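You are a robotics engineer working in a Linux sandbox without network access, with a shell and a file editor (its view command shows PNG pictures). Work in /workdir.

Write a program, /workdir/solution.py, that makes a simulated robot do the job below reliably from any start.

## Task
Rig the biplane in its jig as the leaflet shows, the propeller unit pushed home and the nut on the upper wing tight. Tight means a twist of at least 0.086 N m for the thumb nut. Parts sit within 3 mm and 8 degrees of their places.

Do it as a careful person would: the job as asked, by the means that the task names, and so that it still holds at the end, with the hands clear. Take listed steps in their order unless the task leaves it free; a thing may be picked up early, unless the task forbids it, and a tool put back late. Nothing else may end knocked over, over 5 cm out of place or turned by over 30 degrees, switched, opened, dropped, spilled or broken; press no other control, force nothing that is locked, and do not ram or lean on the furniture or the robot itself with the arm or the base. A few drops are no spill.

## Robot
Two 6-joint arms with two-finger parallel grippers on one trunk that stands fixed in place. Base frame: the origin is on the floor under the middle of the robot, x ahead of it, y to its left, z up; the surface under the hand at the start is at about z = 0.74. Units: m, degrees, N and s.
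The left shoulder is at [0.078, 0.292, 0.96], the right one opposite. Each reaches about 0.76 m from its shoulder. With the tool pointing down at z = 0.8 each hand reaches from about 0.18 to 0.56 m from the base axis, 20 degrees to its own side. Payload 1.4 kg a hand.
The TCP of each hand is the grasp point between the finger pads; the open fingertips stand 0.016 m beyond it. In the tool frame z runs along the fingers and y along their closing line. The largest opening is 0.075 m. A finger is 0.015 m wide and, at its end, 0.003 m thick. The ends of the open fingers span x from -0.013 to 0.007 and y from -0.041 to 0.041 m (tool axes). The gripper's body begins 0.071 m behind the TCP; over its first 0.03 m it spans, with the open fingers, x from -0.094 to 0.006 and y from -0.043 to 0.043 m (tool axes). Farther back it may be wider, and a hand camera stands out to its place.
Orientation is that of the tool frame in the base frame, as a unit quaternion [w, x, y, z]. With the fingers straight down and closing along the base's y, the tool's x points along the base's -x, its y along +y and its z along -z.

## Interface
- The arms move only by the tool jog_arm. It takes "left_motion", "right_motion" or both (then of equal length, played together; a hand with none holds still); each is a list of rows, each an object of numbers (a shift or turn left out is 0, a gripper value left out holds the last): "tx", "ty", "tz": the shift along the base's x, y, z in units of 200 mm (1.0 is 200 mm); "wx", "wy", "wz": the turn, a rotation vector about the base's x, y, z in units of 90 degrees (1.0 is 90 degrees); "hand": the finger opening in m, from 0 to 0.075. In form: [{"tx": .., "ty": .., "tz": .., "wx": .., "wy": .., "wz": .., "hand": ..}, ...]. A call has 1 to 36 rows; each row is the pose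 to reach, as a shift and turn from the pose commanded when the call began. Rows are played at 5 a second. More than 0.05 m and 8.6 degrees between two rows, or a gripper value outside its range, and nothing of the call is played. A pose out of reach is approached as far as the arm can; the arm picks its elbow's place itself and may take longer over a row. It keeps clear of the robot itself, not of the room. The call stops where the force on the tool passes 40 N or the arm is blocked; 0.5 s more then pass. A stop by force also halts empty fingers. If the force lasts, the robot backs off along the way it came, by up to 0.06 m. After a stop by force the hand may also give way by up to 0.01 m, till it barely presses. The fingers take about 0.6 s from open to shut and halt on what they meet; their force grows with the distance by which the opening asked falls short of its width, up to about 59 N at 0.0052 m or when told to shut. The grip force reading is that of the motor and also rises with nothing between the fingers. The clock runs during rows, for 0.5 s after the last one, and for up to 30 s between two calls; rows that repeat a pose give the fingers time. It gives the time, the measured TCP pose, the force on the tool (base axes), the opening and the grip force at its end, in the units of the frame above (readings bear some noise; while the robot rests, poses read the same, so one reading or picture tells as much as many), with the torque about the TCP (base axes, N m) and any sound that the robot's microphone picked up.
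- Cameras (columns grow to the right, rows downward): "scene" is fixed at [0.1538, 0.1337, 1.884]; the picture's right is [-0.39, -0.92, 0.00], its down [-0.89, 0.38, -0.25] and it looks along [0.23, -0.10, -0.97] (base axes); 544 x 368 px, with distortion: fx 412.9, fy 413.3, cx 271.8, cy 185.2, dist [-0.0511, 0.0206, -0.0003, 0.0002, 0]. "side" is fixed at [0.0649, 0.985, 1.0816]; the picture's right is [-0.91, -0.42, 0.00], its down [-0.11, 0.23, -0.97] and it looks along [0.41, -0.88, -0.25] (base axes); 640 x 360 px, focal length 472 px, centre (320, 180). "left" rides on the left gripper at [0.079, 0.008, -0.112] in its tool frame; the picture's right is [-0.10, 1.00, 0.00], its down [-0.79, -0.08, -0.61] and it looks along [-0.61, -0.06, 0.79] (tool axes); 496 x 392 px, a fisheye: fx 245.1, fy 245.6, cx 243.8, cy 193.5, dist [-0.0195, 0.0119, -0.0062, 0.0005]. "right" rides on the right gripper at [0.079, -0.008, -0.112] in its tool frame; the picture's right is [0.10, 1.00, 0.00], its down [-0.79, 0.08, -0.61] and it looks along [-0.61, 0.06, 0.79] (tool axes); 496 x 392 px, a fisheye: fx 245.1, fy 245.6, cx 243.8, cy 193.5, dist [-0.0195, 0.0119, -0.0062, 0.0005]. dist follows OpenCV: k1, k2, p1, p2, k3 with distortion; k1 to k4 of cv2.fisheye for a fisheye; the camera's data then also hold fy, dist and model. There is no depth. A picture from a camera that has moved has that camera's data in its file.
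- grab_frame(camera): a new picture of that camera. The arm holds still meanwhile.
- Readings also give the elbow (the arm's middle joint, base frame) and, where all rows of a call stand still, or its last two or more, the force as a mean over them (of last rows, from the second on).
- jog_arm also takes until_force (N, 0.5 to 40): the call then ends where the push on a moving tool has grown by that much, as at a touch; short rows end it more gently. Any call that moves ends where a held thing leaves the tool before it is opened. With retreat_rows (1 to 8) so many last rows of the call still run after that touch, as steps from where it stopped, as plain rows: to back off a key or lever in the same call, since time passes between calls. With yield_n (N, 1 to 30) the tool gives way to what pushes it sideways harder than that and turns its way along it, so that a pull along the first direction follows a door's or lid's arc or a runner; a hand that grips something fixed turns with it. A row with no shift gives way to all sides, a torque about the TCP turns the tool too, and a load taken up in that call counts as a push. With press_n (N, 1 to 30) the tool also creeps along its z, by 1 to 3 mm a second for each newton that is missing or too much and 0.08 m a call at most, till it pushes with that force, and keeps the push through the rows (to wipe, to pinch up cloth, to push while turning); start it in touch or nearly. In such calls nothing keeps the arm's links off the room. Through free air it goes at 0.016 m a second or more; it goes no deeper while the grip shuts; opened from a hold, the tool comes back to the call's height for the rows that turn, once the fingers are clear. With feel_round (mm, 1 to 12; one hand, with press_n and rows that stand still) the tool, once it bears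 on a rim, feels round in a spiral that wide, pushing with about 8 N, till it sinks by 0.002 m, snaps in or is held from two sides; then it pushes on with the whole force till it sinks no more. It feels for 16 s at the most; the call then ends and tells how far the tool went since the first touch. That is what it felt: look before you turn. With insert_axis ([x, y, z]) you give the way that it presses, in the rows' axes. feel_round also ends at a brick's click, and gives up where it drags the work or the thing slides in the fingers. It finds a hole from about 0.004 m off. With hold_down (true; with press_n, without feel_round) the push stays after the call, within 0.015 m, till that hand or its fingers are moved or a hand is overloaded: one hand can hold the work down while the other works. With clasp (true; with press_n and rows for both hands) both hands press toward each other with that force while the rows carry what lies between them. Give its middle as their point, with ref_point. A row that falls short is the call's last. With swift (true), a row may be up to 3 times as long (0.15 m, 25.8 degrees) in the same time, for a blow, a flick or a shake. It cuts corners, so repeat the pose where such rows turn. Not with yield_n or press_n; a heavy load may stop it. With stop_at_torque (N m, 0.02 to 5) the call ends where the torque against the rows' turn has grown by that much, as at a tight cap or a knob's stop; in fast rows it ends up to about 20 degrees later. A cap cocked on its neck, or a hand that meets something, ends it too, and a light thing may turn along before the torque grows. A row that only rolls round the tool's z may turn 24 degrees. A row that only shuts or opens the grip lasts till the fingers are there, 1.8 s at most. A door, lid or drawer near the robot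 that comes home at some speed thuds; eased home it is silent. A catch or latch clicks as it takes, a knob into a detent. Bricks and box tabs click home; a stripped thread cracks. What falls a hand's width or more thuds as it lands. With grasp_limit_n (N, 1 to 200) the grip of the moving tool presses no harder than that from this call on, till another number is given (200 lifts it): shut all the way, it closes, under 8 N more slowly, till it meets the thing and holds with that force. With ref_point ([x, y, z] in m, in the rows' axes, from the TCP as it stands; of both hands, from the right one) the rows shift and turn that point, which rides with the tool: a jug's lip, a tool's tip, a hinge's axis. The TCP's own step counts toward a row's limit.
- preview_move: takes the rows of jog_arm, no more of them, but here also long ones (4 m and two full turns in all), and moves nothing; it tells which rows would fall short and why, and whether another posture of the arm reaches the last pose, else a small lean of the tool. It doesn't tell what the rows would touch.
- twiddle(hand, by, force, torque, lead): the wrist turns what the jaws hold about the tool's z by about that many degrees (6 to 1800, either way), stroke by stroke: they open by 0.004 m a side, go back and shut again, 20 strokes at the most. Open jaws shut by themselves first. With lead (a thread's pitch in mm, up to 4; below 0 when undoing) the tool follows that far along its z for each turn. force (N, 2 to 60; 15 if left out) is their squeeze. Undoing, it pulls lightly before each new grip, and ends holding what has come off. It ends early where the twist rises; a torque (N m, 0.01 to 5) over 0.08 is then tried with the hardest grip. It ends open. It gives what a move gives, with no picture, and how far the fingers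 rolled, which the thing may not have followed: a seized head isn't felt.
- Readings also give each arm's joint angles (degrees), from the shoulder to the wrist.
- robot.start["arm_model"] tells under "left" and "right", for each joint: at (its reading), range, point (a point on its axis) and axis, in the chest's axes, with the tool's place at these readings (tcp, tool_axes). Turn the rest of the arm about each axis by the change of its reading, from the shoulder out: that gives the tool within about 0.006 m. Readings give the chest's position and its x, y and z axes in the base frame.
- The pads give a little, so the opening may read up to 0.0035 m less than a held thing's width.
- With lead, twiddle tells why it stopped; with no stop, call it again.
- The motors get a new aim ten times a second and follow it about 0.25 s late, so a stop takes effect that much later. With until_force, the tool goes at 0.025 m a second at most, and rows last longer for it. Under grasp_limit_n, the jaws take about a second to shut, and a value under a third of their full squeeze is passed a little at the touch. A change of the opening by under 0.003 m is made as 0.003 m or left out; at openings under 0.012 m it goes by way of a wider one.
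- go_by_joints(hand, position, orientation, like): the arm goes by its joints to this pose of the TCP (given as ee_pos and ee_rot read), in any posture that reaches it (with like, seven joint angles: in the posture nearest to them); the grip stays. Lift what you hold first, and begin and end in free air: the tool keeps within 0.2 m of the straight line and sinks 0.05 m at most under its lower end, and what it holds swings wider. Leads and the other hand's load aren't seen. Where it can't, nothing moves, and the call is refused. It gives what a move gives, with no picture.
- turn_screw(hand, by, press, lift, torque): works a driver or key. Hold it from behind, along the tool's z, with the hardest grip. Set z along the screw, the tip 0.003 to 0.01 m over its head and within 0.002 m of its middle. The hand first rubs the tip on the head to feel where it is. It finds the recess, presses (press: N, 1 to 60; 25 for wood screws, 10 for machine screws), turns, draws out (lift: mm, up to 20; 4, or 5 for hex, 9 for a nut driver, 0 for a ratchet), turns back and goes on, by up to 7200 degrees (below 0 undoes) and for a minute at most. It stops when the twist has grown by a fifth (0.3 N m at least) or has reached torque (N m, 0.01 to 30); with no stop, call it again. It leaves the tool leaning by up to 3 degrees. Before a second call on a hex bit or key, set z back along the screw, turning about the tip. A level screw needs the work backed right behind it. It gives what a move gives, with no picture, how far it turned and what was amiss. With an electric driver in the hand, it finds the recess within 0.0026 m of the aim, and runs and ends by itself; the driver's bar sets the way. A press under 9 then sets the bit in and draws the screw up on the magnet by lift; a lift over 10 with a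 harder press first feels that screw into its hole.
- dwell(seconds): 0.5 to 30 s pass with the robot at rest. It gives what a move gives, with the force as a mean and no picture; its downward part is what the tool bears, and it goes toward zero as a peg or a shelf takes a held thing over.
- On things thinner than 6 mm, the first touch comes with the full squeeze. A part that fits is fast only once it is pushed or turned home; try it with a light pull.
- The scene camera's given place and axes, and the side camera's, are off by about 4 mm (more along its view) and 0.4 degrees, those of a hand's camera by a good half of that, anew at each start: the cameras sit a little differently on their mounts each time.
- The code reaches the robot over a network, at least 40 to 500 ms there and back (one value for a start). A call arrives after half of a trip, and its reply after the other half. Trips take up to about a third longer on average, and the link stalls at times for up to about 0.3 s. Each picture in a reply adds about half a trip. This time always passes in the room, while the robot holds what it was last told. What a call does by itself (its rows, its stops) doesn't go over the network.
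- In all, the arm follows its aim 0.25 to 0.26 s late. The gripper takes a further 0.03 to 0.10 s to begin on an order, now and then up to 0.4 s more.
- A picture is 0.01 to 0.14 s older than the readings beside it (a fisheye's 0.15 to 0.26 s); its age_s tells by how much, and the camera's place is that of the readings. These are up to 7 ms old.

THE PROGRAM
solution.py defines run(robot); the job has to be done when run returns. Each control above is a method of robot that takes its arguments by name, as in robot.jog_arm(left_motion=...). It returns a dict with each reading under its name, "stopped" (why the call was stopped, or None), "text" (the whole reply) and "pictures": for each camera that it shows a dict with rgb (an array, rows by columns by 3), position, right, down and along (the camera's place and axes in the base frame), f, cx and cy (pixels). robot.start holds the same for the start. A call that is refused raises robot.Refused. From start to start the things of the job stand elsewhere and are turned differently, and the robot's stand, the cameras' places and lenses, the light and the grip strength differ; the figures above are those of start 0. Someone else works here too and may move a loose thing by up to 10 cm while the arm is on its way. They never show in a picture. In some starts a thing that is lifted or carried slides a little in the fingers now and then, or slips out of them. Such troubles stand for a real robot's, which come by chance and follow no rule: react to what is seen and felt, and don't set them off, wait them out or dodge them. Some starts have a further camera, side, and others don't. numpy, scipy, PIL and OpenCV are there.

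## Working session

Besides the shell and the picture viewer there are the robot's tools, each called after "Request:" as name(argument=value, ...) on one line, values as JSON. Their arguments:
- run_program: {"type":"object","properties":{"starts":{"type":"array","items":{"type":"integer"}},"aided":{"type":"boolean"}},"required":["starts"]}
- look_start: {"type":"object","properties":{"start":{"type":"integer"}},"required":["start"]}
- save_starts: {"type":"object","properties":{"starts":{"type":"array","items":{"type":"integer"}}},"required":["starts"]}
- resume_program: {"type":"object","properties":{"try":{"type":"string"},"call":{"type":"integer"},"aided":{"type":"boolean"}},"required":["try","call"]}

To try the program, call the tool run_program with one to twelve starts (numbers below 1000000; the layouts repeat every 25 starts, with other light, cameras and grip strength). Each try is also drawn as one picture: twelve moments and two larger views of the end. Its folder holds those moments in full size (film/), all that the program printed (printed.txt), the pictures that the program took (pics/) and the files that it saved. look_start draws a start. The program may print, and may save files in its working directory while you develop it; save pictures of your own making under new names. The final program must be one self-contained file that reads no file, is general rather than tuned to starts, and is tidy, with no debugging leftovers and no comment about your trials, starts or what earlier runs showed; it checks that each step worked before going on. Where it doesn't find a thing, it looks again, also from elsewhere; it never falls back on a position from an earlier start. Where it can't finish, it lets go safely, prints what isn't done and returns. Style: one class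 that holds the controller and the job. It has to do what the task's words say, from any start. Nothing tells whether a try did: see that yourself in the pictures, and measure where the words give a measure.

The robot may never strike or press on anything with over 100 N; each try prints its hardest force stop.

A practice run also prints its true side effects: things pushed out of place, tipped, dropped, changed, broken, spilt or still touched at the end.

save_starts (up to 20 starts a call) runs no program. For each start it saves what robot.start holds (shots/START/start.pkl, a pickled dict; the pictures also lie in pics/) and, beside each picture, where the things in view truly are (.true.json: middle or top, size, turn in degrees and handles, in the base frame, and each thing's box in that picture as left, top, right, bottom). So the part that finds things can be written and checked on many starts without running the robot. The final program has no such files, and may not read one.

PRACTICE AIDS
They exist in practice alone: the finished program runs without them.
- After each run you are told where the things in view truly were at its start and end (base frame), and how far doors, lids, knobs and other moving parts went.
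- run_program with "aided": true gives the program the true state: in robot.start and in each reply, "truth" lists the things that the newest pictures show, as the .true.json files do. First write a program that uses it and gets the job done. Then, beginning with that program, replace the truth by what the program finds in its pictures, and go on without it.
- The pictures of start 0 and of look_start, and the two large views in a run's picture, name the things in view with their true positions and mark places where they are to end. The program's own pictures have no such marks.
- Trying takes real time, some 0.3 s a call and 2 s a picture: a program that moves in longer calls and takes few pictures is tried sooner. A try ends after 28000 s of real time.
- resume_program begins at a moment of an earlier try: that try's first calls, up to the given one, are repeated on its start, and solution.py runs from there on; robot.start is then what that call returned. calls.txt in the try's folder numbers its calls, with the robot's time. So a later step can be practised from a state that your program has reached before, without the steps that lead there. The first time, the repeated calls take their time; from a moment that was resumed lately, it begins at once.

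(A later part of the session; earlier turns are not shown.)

```bash
cd /workdir/runs; awk -F'[][]' '$2>=418 && $2<=1110' 049_start724/log.txt | grep -v "nudge\|swing lead\|look \|settle\|miss " | cut -c1-150 | head -130; cat ../src/f_move.py
```

```text
[418] guarding at [15.29  1.64 28.  ] way [ 0.24 -0.92 -0.32] [ 0.14 -0.05 -0.1   0.09 -0.35  0.03]
[418] MARK ready fin clock 809.4 cpu 161 03:34:18
[438] refit fuselage 0.24 -> 0.61 [-0.58  0.04  2.27  0.18  1.49 -0.04]
[438] reseat fuselage 0.61 0.62 [-0.24 -0.54  2.71  0.01  0.    0.31]
[438]     swung gaps [-0.29  0.3  12.78 -0.29  0.27 12.87] rot [-0.66 -0.47 -0.17] doubt 0.73
[441] refit fuselage 0.20 -> 0.53 [-1.05 -2.5   3.9  -2.01  1.94  1.1 ]
[441] reseat fuselage 0.53 0.53 [-1.48 -3.55  7.56 -1.06 -1.01  2.16]
[442] reseat fuselage 0.53 0.53 [-0.1  -2.62  6.91  0.31 -0.67  1.92]
[442]     shaken gaps [ 0.86 -0.42 10.68  0.84 -0.63 11.2 ] rot [-0.19 -2.49 -1.04] doubt 0.67
[444] refit fuselage 0.21 -> 0.55 [-0.15  2.03 -5.3   0.98 -3.56 -1.09]
[470] refit fuselage 0.15 -> 0.59 [-0.54  0.07  4.54 -0.11  3.61 -0.11]
[470] reseat fuselage 0.59 0.59 [-0.19  0.02  5.95  0.27 -0.01  0.51]
[470]     swung gaps [-1.46  0.2  12.96 -1.48  0.3  13.61] rot [-0.27 -3.11  0.5 ] doubt 0.75
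[473] reseat fuselage 0.20 0.20 [-0.19  0.11  6.05  0.25  0.36  0.88]
[474] reseat fuselage 0.40 0.40 [-0.3  -0.22  6.35  0.15  0.16  1.1 ]
[474]     shaken gaps [ 2.5  -1.05 11.12  2.48 -0.96 11.84] rot [-0.52 -3.42  0.41] doubt 0.59
[476] reseat fuselage 0.23 0.63 [ 0.29 -0.32 -0.35  0.23 -0.28  0.19]
[511] refit fuselage 0.33 -> 0.65 [ 0.02 -0.14  0.56  0.31 -0.1   0.37]
[512]     swung gaps [ 1.17 -0.11 11.11  1.17 -0.13 11.08] rot [-1.09  0.16 -0.09] doubt 0.69
[515] refit fuselage 0.32 -> 0.47 [-2.82  0.35  6.72  0.21  4.64 -0.35]
[515] reseat fuselage 0.47 0.47 [-2.26 -0.12  8.5  -1.76  0.34  2.37]
[516] reseat fuselage 0.51 0.51 [ 0.03 -0.32  8.29  0.54  0.07  1.92]
[516]     shaken gaps [ 1.13 -0.37 10.72  1.09 -0.33 11.61] rot [-1.64 -4.28  0.15] doubt 0.70
[518] refit fuselage 0.31 -> 0.58 [-1.7   1.38 -4.95  1.57 -3.46 -0.69]
[518] reseat fuselage 0.58 0.63 [ 0.21 -0.23 -0.22  0.17  0.17  0.13]
[530] refit fuselage 0.29 -> 0.54 [-0.81  0.79  1.38  0.09  1.79 -0.96]
[530] reseat fuselage 0.54 0.54 [-0.42  0.97  2.02 -0.16  0.04 -0.53]
[544]     swung gaps [-1.42 -0.5  11.99 -1.42 -0.57 11.93] rot [-0.47  0.3  -0.36] doubt 0.67
[547] refit fuselage 0.31 -> 0.40 [ 2.33  1.66 -0.68  1.2   0.7  -1.88]
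[547] reseat fuselage 0.40 0.40 [ 2.62  2.64 -0.14  2.7   0.02 -1.26]
[548] refit fuselage 0.14 -> 0.57 [-3.33  0.36  7.06 -0.97  3.69  0.18]
[548] reseat fuselage 0.57 0.57 [-0.56  2.81  8.79 -0.06  0.45  1.73]
[548]     shaken gaps [-0.91 -1.76 12.36 -0.95 -1.38 13.27] rot [-0.98 -4.35  1.76] doubt 0.82
[550] reseat fuselage 0.23 0.23 [-0.68  2.91  8.9  -0.19  0.3   1.94]
[551] refit fuselage 0.12 -> 0.61 [ 0.98 -2.09 -6.81  0.11 -4.72  1.31]
[572]     swung gaps [-0.34 -0.18 11.3  -0.34 -0.24 11.31] rot [-0.1  -0.06 -0.3 ] doubt 0.65
[575] refit fuselage 0.34 -> 0.52 [ 0.83 -2.5   0.19 -2.09  0.09  0.07]
[575] reseat fuselage 0.52 0.52 [ 1.36 -2.67  0.17  1.36 -2.64  0.16]
[576]     shaken gaps [ 3.83  2.6  16.5   3.83  2.46 16.66] rot [ 0.38 -0.74 -0.66] doubt 0.92
[578] refit fuselage 0.26 -> 0.66 [-0.27 -0.49  0.26  0.59  0.19  0.34]
[586]     swung gaps [-0.14 -0.06 11.22 -0.14 -0.18 11.15] rot [-0.26  0.36 -0.58] doubt 0.69
[589] refit fuselage 0.32 -> 0.42 [ 0.09  0.42  0.4  -1.35 -0.15 -1.19]
[590]     shaken gaps [ 0.82  0.09 10.12  0.82  0.18 10.04] rot [-0.36  0.38  0.43] doubt 0.74
[590] MARK entered fin clock 967.3 cpu 191 03:38:42
[593] refit fuselage 0.13 -> 0.56 [-0.51 -1.66  6.03  0.93  4.42  1.88]
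[593] reseat fuselage 0.56 0.56 [-0.41 -2.14  7.91  0.07 -0.51  1.78]
[593]     lowered gaps [ 1.34 -0.03 10.88  1.28 -0.33 11.97] rot [ 0.21 -5.22 -1.39] doubt 1.37
[595] refit fuselage 0.26 -> 0.63 [ 0.04 -0.16 -6.51 -0.1  -4.7  -0.31]
[595] reseat fuselage 0.63 0.63 [ 0.04 -2.15 -0.64 -0.14 -0.69  0.68]
[596]     lowered gaps [ 0.18  0.74 11.76  0.18  0.69 11.77] rot [ 0.12 -0.   -0.24] doubt 0.78
[598] TROUBLE the fin didn't go in
[598] MARK trouble clock 978.5 cpu 194 03:39:02
[608]     confirm tailplane gaps [ 0.25  0.09 -0.07  0.25  0.02 -0.31] rot [ 0.09  0.53 -0.16] doubt 0.35
[608]     confirm fuselage gaps [ 0.53 -0.9  -0.19  0.48 -0.12  0.21] rot [-0.16 -0.27  0.5 ] doubt 0.28
[608]     confirm lower wing gaps [ 0.07 -0.05  0.14 -0.25 -0.05  0.41] rot [0.14 0.28 0.17] doubt 0.24
[615] guard 6 0.007 [1.07 1.26 1.38] [4.4  5.62 6.34]
[622] guarding at [16.37  0.88 28.  ] way [ 0.32 -0.91 -0.28] [-0.09  0.01 -0.08  0.11 -0.25 -0.08]
[622] MARK ready fin clock 1053.5 cpu 200 03:40:03
[645] refit fuselage 0.27 -> 0.62 [-0.31  0.25  1.88  0.03  0.89 -0.11]
[645] reseat fuselage 0.62 0.61 [-0.05 -0.38  1.77  0.07  0.13  0.65]
[646]     swung gaps [-0.42 -0.25 10.19 -0.42 -0.34 10.14] rot [-0.26  0.24 -0.44] doubt 0.63
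[646] MARK entered fin clock 1068.5 cpu 204 03:40:30
[648] refit fuselage 0.31 -> 0.49 [-2.79 -2.1   4.49 -1.21  3.07  1.26]
[648] reseat fuselage 0.49 0.49 [-2.63 -3.32  6.16 -2.26 -0.56  1.47]
[649] reseat fuselage 0.46 0.46 [ 0.28 -3.86  6.16  0.62 -0.14  1.37]
[649]     lowered gaps [ 3.34  0.19 10.7   3.3  -0.18 11.64] rot [ 1.68 -4.55 -1.73] doubt 0.71
[651] refit fuselage 0.18 -> 0.56 [ 0.37  1.96 -4.72  1.59 -3.02 -2.17]
[652]     lowered gaps [ 0.72  0.17 11.04  0.72  0.18 11.18] rot [ 0.09 -0.66  0.04] doubt 0.64
[655]     lowered gaps [-0.58 -0.67 11.95 -0.58 -0.63 11.94] rot [-0.16  0.06  0.16] doubt 0.56
[671] refit fuselage 0.22 -> 0.63 [-0.59  0.09  6.28 -0.23  4.3  -1.11]
[671] reseat fuselage 0.63 0.63 [-0.63  0.01  8.1  -0.13 -1.11  1.74]
[672] reseat fuselage 0.49 0.49 [-0.46 -0.53  7.85  0.02 -0.08  1.92]
[672]     swung gaps [ 0.51  1.   11.26  0.48  0.99 12.17] rot [ 0.92 -4.34  0.01] doubt 0.66
[675] refit fuselage 0.22 -> 0.50 [ 1.34 -2.52 -0.72  0.17  0.44  1.19]
[675] reseat fuselage 0.50 0.50 [ 0.87 -3.59  7.36  1.35 -1.32  0.78]
[676] reseat fuselage 0.49 0.49 [ 0.2  -3.8   7.2   0.63 -0.74  1.23]
[676]     shaken gaps [ 1.48  1.26 11.62  1.43  0.95 12.65] rot [ 0.46 -4.92 -1.42] doubt 0.67
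[678] reseat fuselage 0.11 0.63 [ 0.12 -0.58 -0.15  0.08  0.34  0.13]
[679]     lowered gaps [-0.35 -0.63 12.52 -0.35 -0.74 12.54] rot [-0.11 -0.09 -0.53] doubt 0.67
[681] TROUBLE the fin didn't go in
[681] MARK trouble clock 1106.4 cpu 210 03:41:29
[690]     confirm tailplane gaps [ 0.37  0.12 -0.1   0.37  0.09 -0.22] rot [ 0.    0.25 -0.07] doubt 0.36
[690]     confirm fuselage gaps [ 0.33 -0.5  -0.06  0.31  0.61  0.11] rot [ 0.03 -0.12  0.75] doubt 0.27
[690]     confirm lower wing gaps [-0.46 -0.19  0.43 -0.2  -0.19  0.66] rot [ 0.12  0.27 -0.13] doubt 0.25
[690] plan fin left hand 8.8 lean 129 153 at [0.36 0.   6.84] 1.2s
[706] take fin True width 2.0 force 30.4 off plan [-0.34  0.24  0.83 -0.33  0.81  0.16]
[706] plan fin right seat 6.2 lean 68 60 at [ 0.79  0.   41.03] 1.2s
[720] take fin True width 2.2 force 30.1 off plan [-1.03  0.35 -1.12 -0.59  0.18  0.16]
[730] guard 9 0.012 [1.27 1.45 1.51] [5.24 6.32 6.78]
[737] guarding at [19.79  2.86 28.  ] way [ 0.52 -0.83 -0.22] [-0.01 -0.26  0.13 -0.3   0.01  0.06]
[737] MARK ready fin clock 1254.8 cpu 225 03:43:40
[756] refit fuselage 0.32 -> 0.47 [ 0.17 -0.7  -0.27 -1.73 -0.98  0.19]
[757] refit fuselage 0.22 -> 0.48 [-1.06  1.17  3.11  2.09  2.45 -0.38]
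[757] reseat fuselage 0.48 0.47 [-0.58 -0.05  3.67 -0.26  0.38  0.33]
[757]     swung gaps [-0.49  0.6  12.15 -0.49  0.58 12.56] rot [ 0.38 -1.93 -0.08] doubt 0.65
[760] refit fuselage 0.24 -> 0.58 [ 0.75  2.67  3.1  -0.36  1.63 -1.93]
[760] reseat fuselage 0.58 0.58 [0.03 3.54 7.53 0.48 1.09 1.64]
[761] reseat fuselage 0.44 0.44 [-0.22  2.96  7.21  0.23  0.83  1.51]
[761]     shaken gaps [ 0.19  0.24 11.05  0.16  0.6  11.83] rot [ 0.24 -3.69  1.72] doubt 0.55
[763] reseat fuselage 0.33 0.64 [-0.22  0.47  0.13 -0.19  0.21 -0.16]
[779] refit fuselage 0.26 -> 0.50 [-0.39  0.01  1.17  0.08  0.86 -0.14]
[779] reseat fuselage 0.50 0.49 [-0.25  0.49  1.76 -0.09 -0.35  0.19]
[779]     swung gaps [ 0.35 -0.4  11.76  0.35 -0.17 11.88] rot [-0.41 -0.56  1.12] doubt 0.63
[782] reseat fuselage 0.33 0.34 [-0.37  0.1   0.66 -0.28 -0.12 -0.14]
[783] refit fuselage 0.10 -> 0.45 [-0.5   0.91  6.89  0.24  4.03 -0.89]
[783] reseat fuselage 0.45 0.45 [-0.87  1.51  9.67 -0.35 -0.33  2.28]
[783]     shaken gaps [ 0.7  -0.06 11.2   0.66  0.29 12.11] rot [-0.21 -4.38  1.68] doubt 0.71
[785] reseat fuselage 0.31 0.53 [ 0.13  0.06  0.24  0.13 -0.75  0.22]
[795]     swung gaps [-0.05 -0.26 11.22 -0.05 -0.29 11.21] rot [-0.68  0.05 -0.17] doubt 0.53
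[799] refit fuselage 0.08 -> 0.43 [ 0.26 -1.44  8.55 -0.18  5.07  0.9 ]
[799] reseat fuselage 0.43 0.43 [ 0.09 -1.8  10.74  0.64 -1.23  3.04]
[799]     shaken gaps [ 3.33 -0.03 10.22  3.26 -0.31 11.52] rot [-0.16 -6.21 -1.38] doubt 0.67
[801] reseat fuselage 0.19 0.52 [ 0.11  0.47  0.45  0.13 -0.75  0.26]
[822] refit fuselage 0.21 -> 0.48 [-0.37 -0.65  2.64 -0.1   1.74  0.48]
[822] reseat fuselage 0.48 0.48 [-0.21 -0.32  3.13  0.05 -0.56  0.6 ]
[822]     swung gaps [-0.31 -0.24 12.53 -0.32 -0.35 12.93] rot [-0.14 -1.89 -0.54] doubt 0.60
[825] refit fuselage 0.27 -> 0.57 [ 0.14 -0.76  6.11 -1.03  3.88  0.62]
[825] reseat fuselage 0.57 0.57 [-0.36 -1.36 10.99  0.2  -0.6   2.47]
[826] reseat fuselage 0.44 0.44 [-0.76 -1.52 10.77 -0.21 -0.69  2.6 ]
[826]     shaken gaps [ 3.54 -0.08 10.42  3.45 -0.4  11.85] rot [ 0.67 -6.86 -1.46] doubt 0.57
[828] reseat fuselage 0.29 0.60 [ 0.13 -0.29  0.2   0.14 -0.46  0.09]
[843]     swung gaps [-0.07  0.06 11.33 -0.07 -0.08 11.36] rot [ 0.14 -0.13 -0.63] doubt 0.50
[847] refit fuselage 0.08 -> 0.40 [-1.2   0.2   9.53 -0.1   5.64 -0.47]
[847] reseat fuselage 0.40 0.40 [-1.02  0.15 12.01 -0.45 -0.58  3.45]
[847]     shaken gaps [ 4.06  0.44  9.27  3.98  0.39 10.6 ] rot [-0.05 -6.38 -0.27] doubt 0.66
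[849] reseat fuselage 0.27 0.56 [ 0.07  0.53  0.31  0.08 -0.33  0.14]
[876]     swung gaps [-0.25 -0.32 10.23 -0.25 -0.3  10.17] rot [-0.04  0.29  0.07] doubt 0.46
[876] MARK entered fin clock 1389.7 cpu 251 03:47:41
[879] refit tailplane 0.35 -> 0.66 [-0.02  0.01 -0.37 -1.57  0.82  0.42]
[879] refit fuselage 0.07 -> 0.43 [ 0.95 -0.12  7.98 -0.21  4.88  0.34]
    # ---- moving

    def terrain(self, *without, extra=()):
        """The height map of the room, the fixtures and the parts that lie still."""
        bodies = [(build(room()), pose())]
        if "bench" in self.present:
            (x0, y0, _), (x1, _, _) = self.shapes["bench"].corners.min(0) / MM, self.shapes["bench"].corners.max(0) / MM
            beyond = [box(x1 + 20, x1 + 300, -900, 900, 0, 900, "grey"), box(x0 - 100, x1, y0 - 600, y0 - 25, 0, 30, "grey"),
                      box(x1 - 190, x1, y0 - 600, y0 - 50, 0, 300, "grey")]
            bodies.append((build(beyond), self.where("bench")))
        bodies += [(self.shapes[name], self.where(name)) for name in self.present if name not in self.riders(*without, *filter(None, self.held()))]
        return height_map(bodies + list(extra))

    def skins(self, hand, frames, width, load=True):
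        """The skin points of an arm at many postures, piece by piece, the coarsest first, with their spacing."""
        for piece in sorted(self.pieces, key=lambda piece: -piece.shape.spacing):
            yield piece, frames[..., piece.link, :, :] @ pose(np.multiply.outer(piece.jaw * width / 2, Y))
        name = self.arms[hand].load
        if name and load:
            yield Bag(link=6, jaw=0, shape=self.shapes[name]), frames[..., 6, :, :] @ inverse(self.where(hand + " tool")) @ self.where(name)

    def fits(self, hand, q, terrain, margin, width=None, load=True, floor=None):
        """Which postures keep a margin from the terrain to the sides and, unless given a floor margin, below."""
        width = self.arms[hand].width if width is None else width
        good = joint_room(q) > 0
        index = np.flatnonzero(good)
        frames, alive = self.frames(hand, q[index]), np.ones(len(index), bool)
        for piece, places in self.skins(hand, frames, np.broadcast_to(width, len(q))[index], load):
            if piece.link > 1 and alive.any():
                spacing, points = piece.shape.spacing, apply(places[alive], piece.shape.skin)
                below = (margin if floor is None else floor) + 0.25 * max(spacing - 5 * MM, 0)
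                alive[alive] = (points[..., 2] - height_at(terrain, points, margin + 0.45 * spacing)).min(1) > below
        good[index] = alive
        return good

    def apart(self, hand, q, gap=0.025, other_q=None, width=None):
        """Which postures keep a gap from the other arm; a wider one from its links, as the controller wants it."""
        other, good = OTHER[hand], np.ones(len(q), bool)
        skins = list(self.skins(other, self.frames(other, other_q), np.array(self.arms[other].width)))
        trees = [cKDTree(np.vstack([apply(place, piece.shape.skin) for piece, place in skins if (piece.link < 6) == limbs])) for limbs in (0, 1)]
        for piece, places in self.skins(hand, self.frames(hand, q), np.full(len(q), self.arms[hand].width if width is None else width)):
            for limbs, tree in enumerate(trees):
                shape, need = piece.shape, gap + 0.3 * piece.shape.spacing + min(1.7 * gap, 0.035) * (limbs != (piece.link < 6))
                close = np.flatnonzero(good & (tree.query(apply(places, shape.middle))[0] < shape.radius + need))
                if len(close):
                    points = apply(places[close], shape.skin[::max(1, int((0.012 / shape.spacing)**2))])
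                    good[close] = tree.query(points, distance_upper_bound=need)[0].min(1) >= need
        return good

    def send(self, hand, targets, opening=None, **options):
        """Plays commanded joint angles as rows.  Gives whether all were played."""
        arm, tools = self.arms[hand], []
        arm.opening = arm.opening if opening is None else opening
        for target in np.clip(targets, JOINT_LOW - 2.5 * DEG, JOINT_HIGH + 2.5 * DEG):
            ends = links(arm.base, np.array([tools[-1] if tools else arm.command, target]))[:, 6]
            step = difference(*ends)
            count = int(max(norm(step[:3]) / 0.046, norm(step[3:]) / (8 * DEG))) + 1
            tools += list(np.linspace(tools[-1] if tools else arm.command, target, count + 1)[1:])
        for first in range(0, len(tools), 36):
            batch = np.array(tools[first:first + 36])
            origin, rows = links(arm.base, arm.command)[6], []
            for tool in links(arm.base, batch)[:, 6]:
                row = difference(tool, origin) / six(200, 90)
                rows.append(dict(zip(("tx", "ty", "tz", "wx", "wy", "wz"), map(float, row)), hand=float(arm.opening)))
            reply = self.robot.jog_arm(**{hand + "_motion": rows}, **options)
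            self.note(reply)
            arm.command = batch[-1]
            halted = reply["stopped"] or "out of reach" in reply["text"]
            if halted:
                self.resume(hand, arm.q)
            self.check_loads()
            if halted:
                return False
        return True

    def check_loads(self):
        """Notices when jaws have lost their part, and expects that to lie below them."""
        for arm in self.arms.values():
            if arm.load and arm.width < 0.6 * arm.grip.width:
                name, place = arm.load, pose(-self.clearance(arm.load) * Z) @ self.where(arm.load)
                arm.load = None
                self.put(name, place, six(3, 7))
                self.unsure.add(name)
                raise RuntimeError(f"the {name} slipped out of the fingers")

    def clearance(self, name):
        """How far a part in a hand is above what lies below it."""
        points = apply(self.where(name), self.shapes[name].skin)
        return max((points[:, 2] - np.maximum(height_at(self.terrain(), points), TABLE)).min(), 0)

    def resume(self, hand, q):
        """Goes to a posture by an absolute order, so that the commanded pose is known again."""
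        arm = self.arms[hand]
        tool = links(arm.base, q)[6]
        like = np.insert(q / DEG * JOINT_SIGNS[hand] + [0, 0, 90, 0, 90, 0], 2, 0)
        turn = np.roll(Rotation.from_matrix(tool[:3, :3]).as_quat(), 1)
        try:
            self.note(self.robot.go_by_joints(hand=hand, position=tool[:3, 3].tolist(), orientation=turn.tolist(), like=like.tolist()))
            arm.command = q
        except self.robot.Refused:
            arm.command = arm.q

    def glide(self, hand, path, pace=1.0, push=0):
        """Goes through postures, leading each joint by its friction and by any push, and comes to rest with only that push left."""
        arm = self.arms[hand]
        path = np.vstack([arm.q, path])
        tools = links(arm.base, path)[:, 6]
        lengths = [max(norm(step[:3]) / 0.036, norm(step[3:]) / (6 * DEG), np.abs(b - a).max() / (6 * DEG))
                   for step, a, b in zip(map(difference, tools[1:], tools[:-1]), path[:-1], path[1:])]
        marks = np.r_[0, np.cumsum(lengths) + 1e-9 * np.arange(1, len(path))]
        count = int(1.35 * marks[-1] / pace) + 2
        times = np.linspace(0, 1, count + 1)
        times = marks[-1] * (times - 0.3 * np.sin(2 * np.pi * times) / np.pi)
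        goals = np.stack([np.interp(times, marks, joint) for joint in path.T], 1)
        ahead = np.clip(np.diff(goals, axis=0) / np.diff(times)[:, None] * min(marks[-1], 1) / (0.3 * DEG), -1, 1)
        bias, band = self.friction(hand, goals[1:])
        rows = goals[1:] + bias + ahead * band
        done = self.send(hand, np.array(list(rows) + [rows[-1]] * 2 + [path[-1] + bias[-1]]) + push)
        if done and not np.any(push):
            self.learn_friction(hand, path[-1], ahead[-1] * (np.abs(path[-1] - path[-2]) > 1 * DEG))
        return done

    def learn_friction(self, hand, goal, ways):
        """Corrects the leads by how far the joints that ran these ways fell short of a goal."""
        arm = self.arms[hand]
        short = np.clip(goal - arm.q, -1 * DEG, 1 * DEG) * (np.abs(ways) > 0.99)
        arm.friction = np.clip(arm.friction + 0.12 * np.array([short, short * ways]), *FRICTION_RANGE)

    def learn_creep(self, hand, creep):
        """Shifts the middles of the dead bands against the creep of joints that were to stay still."""
        arm = self.arms[hand]
        arm.friction[0] -= 0.7 * np.clip(creep - np.clip(creep, -0.15 * DEG, 0.15 * DEG), -0.5 * DEG, 0.5 * DEG)
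        arm.friction = np.clip(arm.friction, *FRICTION_RANGE)
        arm.bias, arm.band = self.friction(hand, arm.q)

    def route_is_free(self, hand, path, terrain, margin, care):
        """Whether a path of postures is free, with a margin that narrows toward its two ends, the more with less care."""
        q = np.vstack([np.linspace(a, b, int(np.abs(b - a).max() / (1.2 * DEG)) + 2) for a, b in zip(path[:-1], path[1:])])
        tools = self.frames(hand, q)[:, 6]
        ends = np.min([norm(tools[:, :3, 3] - end[:3, 3]) + 0.05 * norm(rotvec(tools @ inverse(end))) for end in tools[[0, -1]]], 0)
        zones = np.digitize(ends, (0.008 / care, 0.022, 0.036, 0.052))
        margins = {4: (margin, 0.02), 3: (0.008, 0.016), 2: (0.005, 0.012), 1: (0.002, 0.012 * care)}
        return (all(self.fits(hand, q[zones == zone], terrain, side * care).all() for zone, (side, _) in margins.items())
                and all(self.apart(hand, q[zones == zone][::2], gap * care).all() for zone, (_, gap) in margins.items()))

    def set_jaws(self, hand, opening):
        """Opens or shuts empty jaws, after drawing back to where they have room.  Gives whether that could be done."""
        arm, tool, terrain = self.arms[hand], self.where(hand + " tool"), self.terrain()
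        if abs(opening - arm.opening) < 1 * MM:
            return True
        widths = np.linspace(arm.width, opening, 8)
        for up, back in ((0, 0), (0.02, 0.01), (0, 0.04), (0.05, 0.02), (0.03, 0.08), (0.1, 0.03)):
            q = np.tile(self.reach(hand, pose(up * Z) @ tool @ pose(-back * Z)), (8, 1))
            if self.fits(hand, q, terrain, 6 * MM, widths).all() and self.apart(hand, q, 0.012, width=widths).all():
                if up + back == 0 or self.travel(hand, q[0]):
                    return self.send(hand, [arm.command] * 3, opening)
        return self.park(hand) and self.send(hand, [arm.command] * 3, opening)

    def travel(self, hand, goal, opening=None):
        """Goes to a posture by a free way, with the jaws set first if an opening is given.  Gives whether it got there."""
        if opening is not None and not self.set_jaws(hand, opening):
            return False
        terrain = self.terrain()
        start, margin = self.arms[hand].q, 0.012 + min(2 * self.doubt(hand + " tool"), 0.03)
        back, home = np.array([0, -1, 0.2, 0.8, 0, 0]), PARKED * [np.sign(self.arms[hand].base[1, 3]), 1, 1, 1, 1, 1]
        for care, attempt in itertools.product((1, 0.5), range(70)):
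            vias = []
            if attempt:
                wild = min(attempt / 30, 1.5) * (attempt > 4)
                for end in (start, goal):
                    via = end + back * DEG * (5 * attempt if attempt <= 4 else self.rng.uniform(4, 30)) + self.rng.normal(size=6) * 8 * DEG * wild
                    vias.append(np.clip(via, JOINT_LOW + 0.02, JOINT_HIGH - 0.02))
                if attempt > 20 and attempt % 2:
                    vias.insert(1, np.r_[np.mean(vias, 0)[0], home[1:4], np.mean(vias, 0)[4:]] + self.rng.normal(size=6) * 8 * DEG)
            if self.route_is_free(hand, [start] + vias + [goal], terrain, margin, care):
                return self.glide(hand, vias + [goal])
        return False

    def park(self, hand):
        home = PARKED * [np.sign(self.arms[hand].base[1, 3]), 1, 1, 1, 1, 1]
        return norm(self.arms[hand].q - home) < 0.1 or self.travel(hand, home)

    def clear(self, hand):
        """Gets the other arm out of a hand's way, if need be after this one."""
        return self.park(OTHER[hand]) or self.park(hand) and self.park(OTHER[hand])

    def viewpoints(self, hand, target, names, reference="jig", distances=(0.13, 0.22), across=0 * X, rise=-1):
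        """Free postures for a hand's camera to look at a point, those first that would tell most about some things
        and that look across any axis given and from no lower than some rise."""
        unknown = [] if "fuselage" in self.present else [(build([box(-150, 330, -460, 300, 0, 100, "grey")]), self.where("bench"))]
        n, arm, terrain = 2500, self.arms[hand], self.terrain(extra=unknown)
        offset = target - arm.base[:3, 3]
        turns = (turned(Z, np.arctan2(offset[1], offset[0])) @ turned(Y, self.rng.uniform(10, 120, n) * DEG)
                 @ turned(Z, self.rng.uniform(-70, 70, n) * DEG) @ turned(X, self.rng.uniform(-115, 115, n) * DEG) @ FLANGE)
        rays = unit(np.c_[self.rng.uniform(-0.45, 0.45, n), self.rng.uniform(-0.65, -0.15, n), np.ones(n)])
        local = apply(self.nodes[hand].anchor, rays * self.rng.uniform(*distances, n)[:, None])
        turns[:, :3, 3] = target - (turns[:, :3, :3] @ local[..., None])[..., 0]
        q = self.reach(hand, turns)
        q = q[joint_room(q) > 4 * DEG][:900]
        q = q[self.fits(hand, q, terrain, 0.014 + min(2 * self.doubt(hand + " tool"), 0.03))][:150]
        q = q[self.apart(hand, q, 0.04)][:30]
        sights = unit(apply(self.frames(hand, q)[:, 6], self.nodes[hand].anchor[:3, 3]) - target)
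        drawbacks = 0.04 * norm(q - arm.q) + 5 * (sights @ across)**2 + 8 * np.maximum(rise - sights[:, 2], 0)
        return q[np.argsort(self.doubts_from(hand, q, target, names, reference) * (1 + drawbacks))]

    def doubts_from(self, hand, postures, target, names, reference):
        """The doubt about some things near a point that would be left after a look from each posture."""
        nearby = [name for name in self.present if name in names + [reference]
                  or name not in ("bench", "leaflet") and norm(self.middle(name) - target) < 0.2]
        arm, doubts = self.arms[hand], []
        here, state, covariance = arm.q, self.state, self.covariance
        for posture in postures:
            self.state, self.covariance, arm.q = state.copy(), covariance.copy(), here
            self.assume(hand, posture)
            learnt = self.forecast(hand, nearby)
            doubts.append(sum(self.doubt(name, reference, learnt) for name in names))
        self.state, self.covariance, arm.q = state, covariance, here
        return np.array(doubts)

    def forecast(self, camera, names):
        """The covariance that a picture of these things would leave."""
        edges = self.edges_of(camera, names, 10)
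        if not len(edges.depth):
            return self.covariance
        rows = self.edge_rows(camera, edges)[2]
        weighted = rows.T * np.minimum(edges.contrast / 0.5, 1)**2 / self.edge_noise(camera, edges)
        return np.linalg.solve(np.eye(len(self.state)) + self.covariance @ weighted @ rows, self.covariance)

    def view(self, hand, target, names, **options):
        """Brings a hand's camera to a good place for a look at a point.  Gives whether it got there."""
        if self.arms[hand].load is None:
            self.set_jaws(hand, OPEN)
        return any(self.travel(hand, q) for q in self.viewpoints(hand, target, names, **options)[:4])
```

```bash
cd /workdir/runs; for r in 049_start700 049_start705 049_start713 049_start718 049_start706 049_start721; do echo "== $r"; awk '/MARK ready fin/{f=1} f{print} /MARK fitted fin/{exit}' $r/log.txt | grep -v "nudge\|swing lead\|look \|settle\|miss \|refit\|reseat\|confirm" | cut -c1-110; done; for r in 049_start700 049_start724 049_start718 049_start706; do echo "== $r"; awk '/MARK ready fin/{f=1} f{print} /MARK entered fin/{exit}' $r/log.txt | grep "look" | tail -4 | cut -c1-130; done
```

```text
== 049_start700
[308] MARK ready fin clock 786.9 cpu 133 03:31:00
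[349]     swung gaps [-0.21 -0.01  9.41 -0.21 -0.04  9.45] rot [ 0.11 -0.17 -0.14] doubt 0.56
[349] MARK entered fin clock 829.3 cpu 138 03:32:04
[352]     lowered gaps [ 0.1   2.15  9.93  0.07  1.9  10.72] rot [ 0.89 -3.77 -1.15] doubt 0.67
[355]     lowered gaps [ 1.03  2.22 16.19  1.02  2.1  16.26] rot [ 0.36 -0.34 -0.56] doubt 0.62
[375]     swung gaps [ 0.16 -0.33  6.09  0.15 -0.4   6.07] rot [-0.56  0.09 -0.37] doubt 0.59
[378]     lowered gaps [ 0.15  0.52 -0.03  0.15  0.49 -0.  ] rot [ 0.01 -0.14 -0.14] doubt 0.59
[378] MARK inserted fin clock 859.2 cpu 142 03:32:55
[383] MARK fitted fin clock 868.0 cpu 142 03:33:03
== 049_start705
[266] MARK ready fin clock 581.6 cpu 118 03:29:17
[298]     swung gaps [ 0.06 -0.53 10.8   0.06 -0.38 10.65] rot [-1.16  0.73  0.7 ] doubt 0.63
[302]     shaken gaps [-0.63 -0.78  9.94 -0.64 -0.29 10.3 ] rot [-1.55 -1.77  2.31] doubt 0.81
[302] MARK entered fin clock 612.0 cpu 124 03:30:22
[305]     lowered gaps [ 1.05 -0.48  9.32  1.05 -0.36  9.37] rot [-0.14 -0.2   0.58] doubt 0.65
[334]     swung gaps [-0.95  1.18 12.93 -0.97  1.06 13.6 ] rot [ 0.71 -3.2  -0.57] doubt 0.84
[338]     shaken gaps [-0.07  0.42 11.78 -0.09  0.56 12.42] rot [ 0.26 -3.07  0.67] doubt 0.65
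[341]     lowered gaps [ 0.64 -0.44 10.58  0.64 -0.49 10.58] rot [ 0.26  0.02 -0.26] doubt 0.65
[343] drawn fin [ 0.01 -0.    5.  ] mouth [-0.14 -0.04  0.52] level True
[345] drawn fin [ 0.02 -0.01 15.  ] mouth [0.15 0.05 0.46] level True
[347] TROUBLE the fin didn't go in
[347] MARK trouble clock 661.2 cpu 131 03:31:56
[363] guard 11 0.012 [1.07 1.07 1.49] [3.88 3.84 6.64]
[370] guarding at [14.33  2.47 28.  ] way [ 0.38 -0.85 -0.38] [-0.05  0.31 -0.43  0.13 -0.15  0.2 ]
[370] MARK ready fin clock 737.3 cpu 138 03:33:28
[396]     swung gaps [ 0.08 -0.29 10.58  0.08 -0.15 10.55] rot [-0.79  0.1   0.69] doubt 0.54
[400]     shaken gaps [-0.46 -0.87  9.79 -0.47 -0.53 10.16] rot [-1.49 -1.79  1.61] doubt 0.71
[400] MARK entered fin clock 766.1 cpu 142 03:34:20
[403]     lowered gaps [ 0.5   0.23 10.27  0.5   0.25 10.37] rot [-0.34 -0.49  0.11] doubt 0.59
[415]     swung gaps [-0.14 -0.66  7.64 -0.14 -0.62  7.61] rot [-0.09  0.13  0.19] doubt 0.56
[419]     shaken gaps [-0.47 -0.64  3.56 -0.47 -0.48  3.38] rot [-0.31  0.82  0.77] doubt 0.56
[422]     lowered gaps [ 0.8  -0.35 -0.53  0.8  -0.26 -0.55] rot [0.08 0.12 0.47] doubt 0.56
[422] MARK inserted fin clock 790.6 cpu 146 03:35:06
[427] MARK fitted fin clock 797.1 cpu 146 03:35:11
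== 049_start713
[378] MARK ready fin clock 934.9 cpu 144 03:34:51
[406]     swung gaps [-0.1   0.15 12.48 -0.11  0.07 12.98] rot [-0.03 -2.35 -0.37] doubt 0.58
[410]     shaken gaps [ 0.37  0.72 12.42  0.35  0.72 12.98] rot [-0.43 -2.68 -0.  ] doubt 0.57
[436]     swung gaps [-0.31 -0.36  9.62 -0.31 -0.22  9.59] rot [-1.15  0.13  0.68] doubt 0.38
[436] MARK entered fin clock 1020.0 cpu 153 03:36:55
[439]     lowered gaps [ 1.13  0.65  9.16  1.09  0.45 10.1 ] rot [-0.23 -4.48 -0.98] doubt 0.42
[442]     lowered gaps [ 1.89  4.06 18.7   1.89  4.16 18.93] rot [ 0.94 -1.08  0.47] doubt 0.41
[445]     lowered gaps [-0.67  1.68 12.51 -0.67  1.82 12.54] rot [ 0.14 -0.14  0.66] doubt 0.38
[465]     swung gaps [-0.41  0.44 12.52 -0.45  0.2  13.38] rot [ 0.1  -4.07 -1.13] doubt 0.40
[469]     shaken gaps [-0.05  0.72 12.26 -0.08  0.52 13.1 ] rot [-0.09 -4.03 -0.95] doubt 0.37
[472]     lowered gaps [-0.48  2.78 12.77 -0.48  2.76 12.8 ] rot [ 0.37 -0.13 -0.12] doubt 0.39
[474] TROUBLE the fin didn't go in
[474] MARK trouble clock 1083.5 cpu 160 03:38:27
[488] guard 9 0.018 [1.13 1.49 1.5 ] [5.18 7.61 7.73]
[495] guarding at [15.56  1.83 28.  ] way [ 0.37 -0.9  -0.24] [-0.39  0.33 -0.7   0.02 -0.27 -0.04]
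[495] MARK ready fin clock 1172.3 cpu 168 03:39:50
[523]     swung gaps [-0.89 -0.45  4.88 -0.89 -0.67  4.64] rot [-0.19  1.15 -1.06] doubt 0.44
[523] MARK entered fin clock 1207.2 cpu 171 03:40:37
[526]     lowered gaps [ 0.33 -0.03  0.04  0.33  0.03  0.01] rot [0.07 0.16 0.29] doubt 0.43
[526] MARK inserted fin clock 1211.8 cpu 171 03:40:45
[531] MARK fitted fin clock 1220.8 cpu 172 03:40:52
== 049_start718
[255] MARK ready fin clock 515.5 cpu 112 03:27:49
[289]     swung gaps [-0.4  -0.6   9.54 -0.4  -0.46  9.53] rot [-1.01  0.01  0.7 ] doubt 0.61
[289] MARK entered fin clock 541.0 cpu 116 03:28:41
[292]     lowered gaps [0.19 0.13 1.02 0.19 0.14 1.05] rot [ 0.1  -0.17  0.04] doubt 0.61
[296]     shaken gaps [-0.02 -0.15  0.76 -0.03 -0.04  1.25] rot [-0.35 -2.34  0.51] doubt 0.77
[300]     shaken gaps [ 0.67 -0.27 -0.02  0.65 -0.2   0.56] rot [-0.39 -2.8   0.33] doubt 0.62
[303]     lowered gaps [ 0.23 -0.13  2.07  0.23  0.02  2.1 ] rot [-0.05 -0.16  0.68] doubt 0.64
[303] MARK inserted fin clock 562.2 cpu 119 03:29:24
[313] inspect fin True [116.26  -0.27  63.18   0.02   0.48  -0.38] doubt 0.6
[313] MARK fitted fin clock 586.4 cpu 121 03:29:42
== 049_start706
[328] MARK ready fin clock 774.4 cpu 134 03:30:59
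[353]     swung gaps [-0.02 -0.35  8.93 -0.03 -0.08  8.62] rot [-0.6   1.49  1.28] doubt 0.50
[353] MARK entered fin clock 799.9 cpu 138 03:31:41
[356]     lowered gaps [ 1.18 -0.1   0.03  1.18 -0.1   0.08] rot [-0.07 -0.21 -0.  ] doubt 0.50
[356] MARK inserted fin clock 803.9 cpu 139 03:31:50
[361] MARK fitted fin clock 811.8 cpu 139 03:31:57
== 049_start721
[389] MARK ready fin clock 852.9 cpu 162 03:33:51
[413]     swung gaps [-0.49 -0.18 10.   -0.49 -0.32  9.88] rot [ 0.15  0.56 -0.69] doubt 0.38
[413] MARK entered fin clock 871.2 cpu 166 03:34:24
[416]     lowered gaps [ 0.74 -0.35  0.35  0.74 -0.29  0.34] rot [-0.05  0.04  0.28] doubt 0.38
[416] MARK inserted fin clock 874.0 cpu 167 03:34:31
[421] MARK fitted fin clock 880.6 cpu 167 03:34:36
== 049_start700
[341] look right q 0.66 jig 21/0.79 tai 41/0.54 fus 73/0.69 nut 26/0.63 fin 13/0.80
[342] look left q 0.54 jig 89/0.54 LW 120/0.56 tai 6/0.54 fus 233/0.53
[348] look right q 0.68 jig 31/0.79 LW 6/0.72 tai 37/0.52 fus 86/0.72 nut 29/0.59 fin 11/0.74
[349] look left q 0.54 jig 89/0.54 LW 120/0.56 tai 7/0.61 fus 233/0.52
== 049_start724
[358] look right q 0.60 jig 17/0.76 tai 46/0.55 fus 42/0.59
[359] look left q 0.57 jig 80/0.58 LW 147/0.54 LS 12/0.75 RS 11/0.47 fus 228/0.57 nut 6/0.41
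[363] look right q 0.63 jig 28/0.80 tai 38/0.57 fus 42/0.60 nut 5/0.47
[364] look left q 0.57 jig 80/0.58 LW 147/0.54 LS 12/0.75 RS 11/0.47 fus 223/0.56
== 049_start718
[282] look right q 0.68 jig 26/0.82 LW 4/0.87 tai 75/0.69 fus 67/0.61 nut 24/0.64 fin 8/0.77
[283] look left q 0.59 jig 95/0.58 LW 129/0.57 LS 12/0.77 RS 11/0.43 fus 239/0.59 pyl 8/0.58
[288] look right q 0.63 jig 30/0.80 LW 5/0.79 tai 63/0.69 fus 91/0.52 nut 23/0.59 fin 7/0.74
[289] look left q 0.59 jig 95/0.59 LW 126/0.57 LS 12/0.76 RS 11/0.43 fus 239/0.59 pyl 8/0.57
== 049_start706
[347] look right q 0.71 jig 58/0.76 LW 4/0.88 tai 74/0.65 fus 61/0.76 nut 16/0.62 fin 9/0.83
[348] look left q 0.61 jig 113/0.69 LW 70/0.53 tai 46/0.59 fus 193/0.60 nut 11/0.58 fin 9/0.77
[352] look right q 0.72 jig 60/0.74 LW 7/0.89 tai 73/0.69 fus 68/0.75 nut 16/0.61 fin 7/0.86
[353] look left q 0.62 jig 112/0.68 LW 71/0.56 tai 45/0.64 fus 193/0.60 nut 11/0.60 fin 7/0.74
```

```bash
cd /workdir; grep -n "def fin\b" -A14 src/b_models.py; grep -n "def tailplane" -A14 src/b_models.py;  grep -n "def fuselage" -A32 src/b_models.py; grep -n "def robot_pieces" -A32 src/b_models.py; grep -n "JOINT_LOW\|JOINT_HIGH" src/a_geometry.py; cat src/z_dev.py | sed -n 1,185p | grep -n "resume" 
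```

```text
151:def fin():
152-    foot, root, half = 12, 15, 1.5
153-    return [prism([(-13.5, root), (-5.1, 40.6), (4, 50.7), (16.1, 49.9), (21.3, 36), (18.5, root)], -half, half, "cream", None, 1),
154-            box(-6.6, 6.6, -half, half, 0, foot, "cream"), box(-9, 9, -half, half, foot, root, "cream")] + [
155-        mark(oblong(10.9, 32.4, 3.2, 15.5), k * half, "red", 1) for k in BOTH]
156-
157-
158-def propeller():
159-    front, half, bevel, hub, thick, pitch = -20, 10.8, 1.1, -26.5, 0.9, 0.4
160-    cowling = [(front / 2 + i * (-front / 2 - a), j * (half - b), k * (half - c))
161-               for a, b, c in bevel * (1 - np.eye(3)) for i, j, k in itertools.product(BOTH, repeat=3)]
162-    blades = [hull([(hub - i * pitch * w + j * thick, k * y, k * i * w) for y, w in ((3.8, 2.4), (20, 6.1), (39.7, 5.5), (48, 1.8))
163-                    for i in BOTH for j in BOTH], "orange") for k in BOTH]
164-    spinner = hull([(x, y, z) for x, r in ((front, 4.1), (-28.5, 4.1), (-34, 1.1)) for y, z in ring(0, 0, r, 10)], "orange")
165-    return [hull(cowling, "steel"), prism(mirrored([(0, 6), (12.8, 6), (14, 4.7)]), -5.9, 5.9, "birch", "burnt"), spinner] + blades
116:def tailplane():
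117-    top = 3
118-    return [prism(mirrored([(-19, 16.3), (-12.2, 46), (-2.2, 54), (11.8, 54), (19, 46)]), 0, top, "red"),
119-            mark(oblong(0, 0, 6.4, 1.6), top, "hole")] + [mark(oblong(k * 13, 0, 1.6, 1.6), top, "hole") for k in BOTH]
120-
121-
122-def fuselage():
123-    nose, kink, waist, boom, end, wide, slim, top, belly, deck, under = -57.9, -42.5, 38, 72.3, 135, 13, 7.7, 28, -4.9, 24.4, 10.2
124-    notch, lip, tail, axle, low, track = 26.2, 27.8, 116, -44, -23, 32
125-    sides = [[(nose, 0), (waist, 0), (waist, top), (kink, top), (nose, 25.9)],
126-             [(nose, 0), (nose, -3.2), (kink, belly), (-lip, belly), (-notch, -3), (-notch, 0)],
127-             [(notch, 0), (notch, -3), (lip, belly), (waist, belly), (waist, 0)]]
128-    solids = [prism(outline, -wide, wide, "blue", None, 1) for outline in sides]
129-    solids += [hull([(x, k * w, z) for x, w, *levels in ((waist, wide, belly, top), (boom, slim, under, deck)) for k in BOTH for z in levels], "blue"),
130-               box(boom, end, -slim, slim, under, deck, "blue"),
122:def fuselage():
123-    nose, kink, waist, boom, end, wide, slim, top, belly, deck, under = -57.9, -42.5, 38, 72.3, 135, 13, 7.7, 28, -4.9, 24.4, 10.2
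124-    notch, lip, tail, axle, low, track = 26.2, 27.8, 116, -44, -23, 32
125-    sides = [[(nose, 0), (waist, 0), (waist, top), (kink, top), (nose, 25.9)],
126-             [(nose, 0), (nose, -3.2), (kink, belly), (-lip, belly), (-notch, -3), (-notch, 0)],
127-             [(notch, 0), (notch, -3), (lip, belly), (waist, belly), (waist, 0)]]
128-    solids = [prism(outline, -wide, wide, "blue", None, 1) for outline in sides]
129-    solids += [hull([(x, k * w, z) for x, w, *levels in ((waist, wide, belly, top), (boom, slim, under, deck)) for k in BOTH for z in levels], "blue"),
130-               box(boom, end, -slim, slim, under, deck, "blue"),
131-               rod(-13, 0, 1.9, top, 62.8, "steel"),
132-               hull([(x, y, z) for r, z in ((2.1, top), (2.1, 54.3), (0.7, 56.8)) for x, y in ring(5, 0, r, 8)], "birch"),
133-               mark(ring(29, 0, 7.5, 14), top, "grey"), mark(oblong(tail, 0, 6.4, 1.7), deck, "hole"),
134-               mark(oblong(0, 13, 7.2, 6.5), nose, "hole", 0),
135-               prism([(116.5, under), (123.5, under), (132.7, -1.2), (128.5, -1.2)], -1.5, 1.5, "walnut", None, 1)]
136-    for k in BOTH:
137-        solids += [rod(tail + k * 13, 0, 1.5, deck, 28.4, "birch", n=6), mark(oblong(-9.3, 12, 46.5, 2.1), k * wide, "cream", 1),
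138-                   rod(axle, low, 14, k * (track - 2), k * (track + 2), "black", 1, 14),
139-                   mark(ring(axle, low, 8.3, 12), k * (track + 2.3), "cream", 1),
140-                   prism([(k * 6.5, belly), (k * 13, belly), (k * (track - 2), low + 0.5), (k * (track - 2), low - 5)], axle - 4, axle + 4, "walnut", None, 0)]
141-    return solids
142-
143-
144-def strut():
145-    tab, wide, waist, foot, lower, upper, head = 8, 11.2, 6, 11, 24.2, 41, 53.9
146-    pieces = [[(6, 0), (tab, 2), (tab, foot)], [(wide, foot), (wide, 15.3), (waist, lower)], [(waist, lower), (waist, upper)],
147-              [(waist, upper), (wide, 50.5), (wide, head)], [(tab, head), (tab, 57.4), (6.3, 59.6)]]
148-    return [prism([(k * w, z) for w, z in piece for k in BOTH], -1.5, 1.5, "walnut", "burnt", 1) for piece in pieces]
149-
150-
151-def fin():
152-    foot, root, half = 12, 15, 1.5
153-    return [prism([(-13.5, root), (-5.1, 40.6), (4, 50.7), (16.1, 49.9), (21.3, 36), (18.5, root)], -half, half, "cream", None, 1),
154-            box(-6.6, 6.6, -half, half, 0, foot, "cream"), box(-9, 9, -half, half, foot, root, "cream")] + [
192:def robot_pieces():
193-    """Each piece of an arm: its link (6 is the tool), its jaw, the spacing of its skin, its solids."""
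194-    pieces = []
195-    for k in BOTH:
196-        pieces += [(6, k, 2.5, [finger(k, (7, 0, 3, 16), (-6, 0, 3, 16), (7, 0, 5.8, 0), (-18.5, 0, 5, 0))]),
197-                   (6, k, 6, [finger(k, (7, 0, 5.8, 0), (-18.5, 0, 5, 0), (7, 0, 14.5, -28), (-48, 2, 11, -28))]),
198-                   (6, k, 14, [finger(k, (8, 0, 14.5, -28), (-48, 2, 11, -28), (8, 6, 27, -56), (-94, 6, 22, -42), (-94, 6, 33, -66), (0, 6, 30, -66))])]
199-    camera = prism([(88, -105), (70, -119), (84, -137), (102, -123)], -19, 19, "robot", None, 1)
200-    return pieces + [(6, 0, 14, [box(-94, 7, -43, 43, -95, -57, "robot")]), (6, 0, 7, [camera]),
201-                     (6, 0, 12, [box(-15, 80, -10, 10, -133, -118, "robot")]), (6, 0, 24, [rod(-44, 0, 33, -195, -95, "robot")]),
202-                     (3, 0, 30, [box(-35, 105, -38, 38, -35, 75, "robot")]),
203-                     (2, 0, 40, [prism([(-35, -35), (-35, 35), (50, 95), (245, 95), (245, 25), (40, -35)], -40, 40, "robot", None, 1)]),
204-                     (1, 0, 50, [box(-38, 38, -48, 48, 60, 295, "robot")])]
205-
206-
207-def skin_of(corners, spacing):
208-    """Points all over a convex solid."""
209-    points = []
210-    for triangle in corners[ConvexHull(corners).simplices]:
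211-        n = int(2 * norm(triangle - np.roll(triangle, 1, 0)).max() / spacing) + 1
212-        i, j = np.triu_indices(n + 1)
213-        points.append(np.c_[i, j - i, n - j] / n @ triangle)
214-    points = np.vstack(points)
215-    order = np.argsort(-norm(points - corners.mean(0)))
216-    tree, taken, kept = cKDTree(points), np.zeros(len(points), bool), []
217-    for i in order:
218-        if not taken[i]:
219-            kept.append(i)
220-            taken[tree.query_ball_point(points[i], 0.75 * spacing)] = True
221-    return points[kept]
222-
223-
224-def build(solids, spacing=None):
119:JOINT_LOW = np.array([-110, -70, -57, -85, -78, -115]) * DEG
120:JOINT_HIGH = np.array([110, 110, 78, 85, 78, 115]) * DEG
181:    return np.minimum(q - JOINT_LOW, JOINT_HIGH - q).min(-1)
186:    return np.minimum(joint_room(q), (q[..., 2] - JOINT_LOW[2]) / 2)
154:    if os.path.exists("/workdir/resume.txt"):
155:        folder, call = open("/workdir/resume.txt").read().split()
179:    r, resumed = make(robot, globals().get("Trial", Dev))
181:        r.work() if not hasattr(r, "trial") else r.trial(resumed)
```

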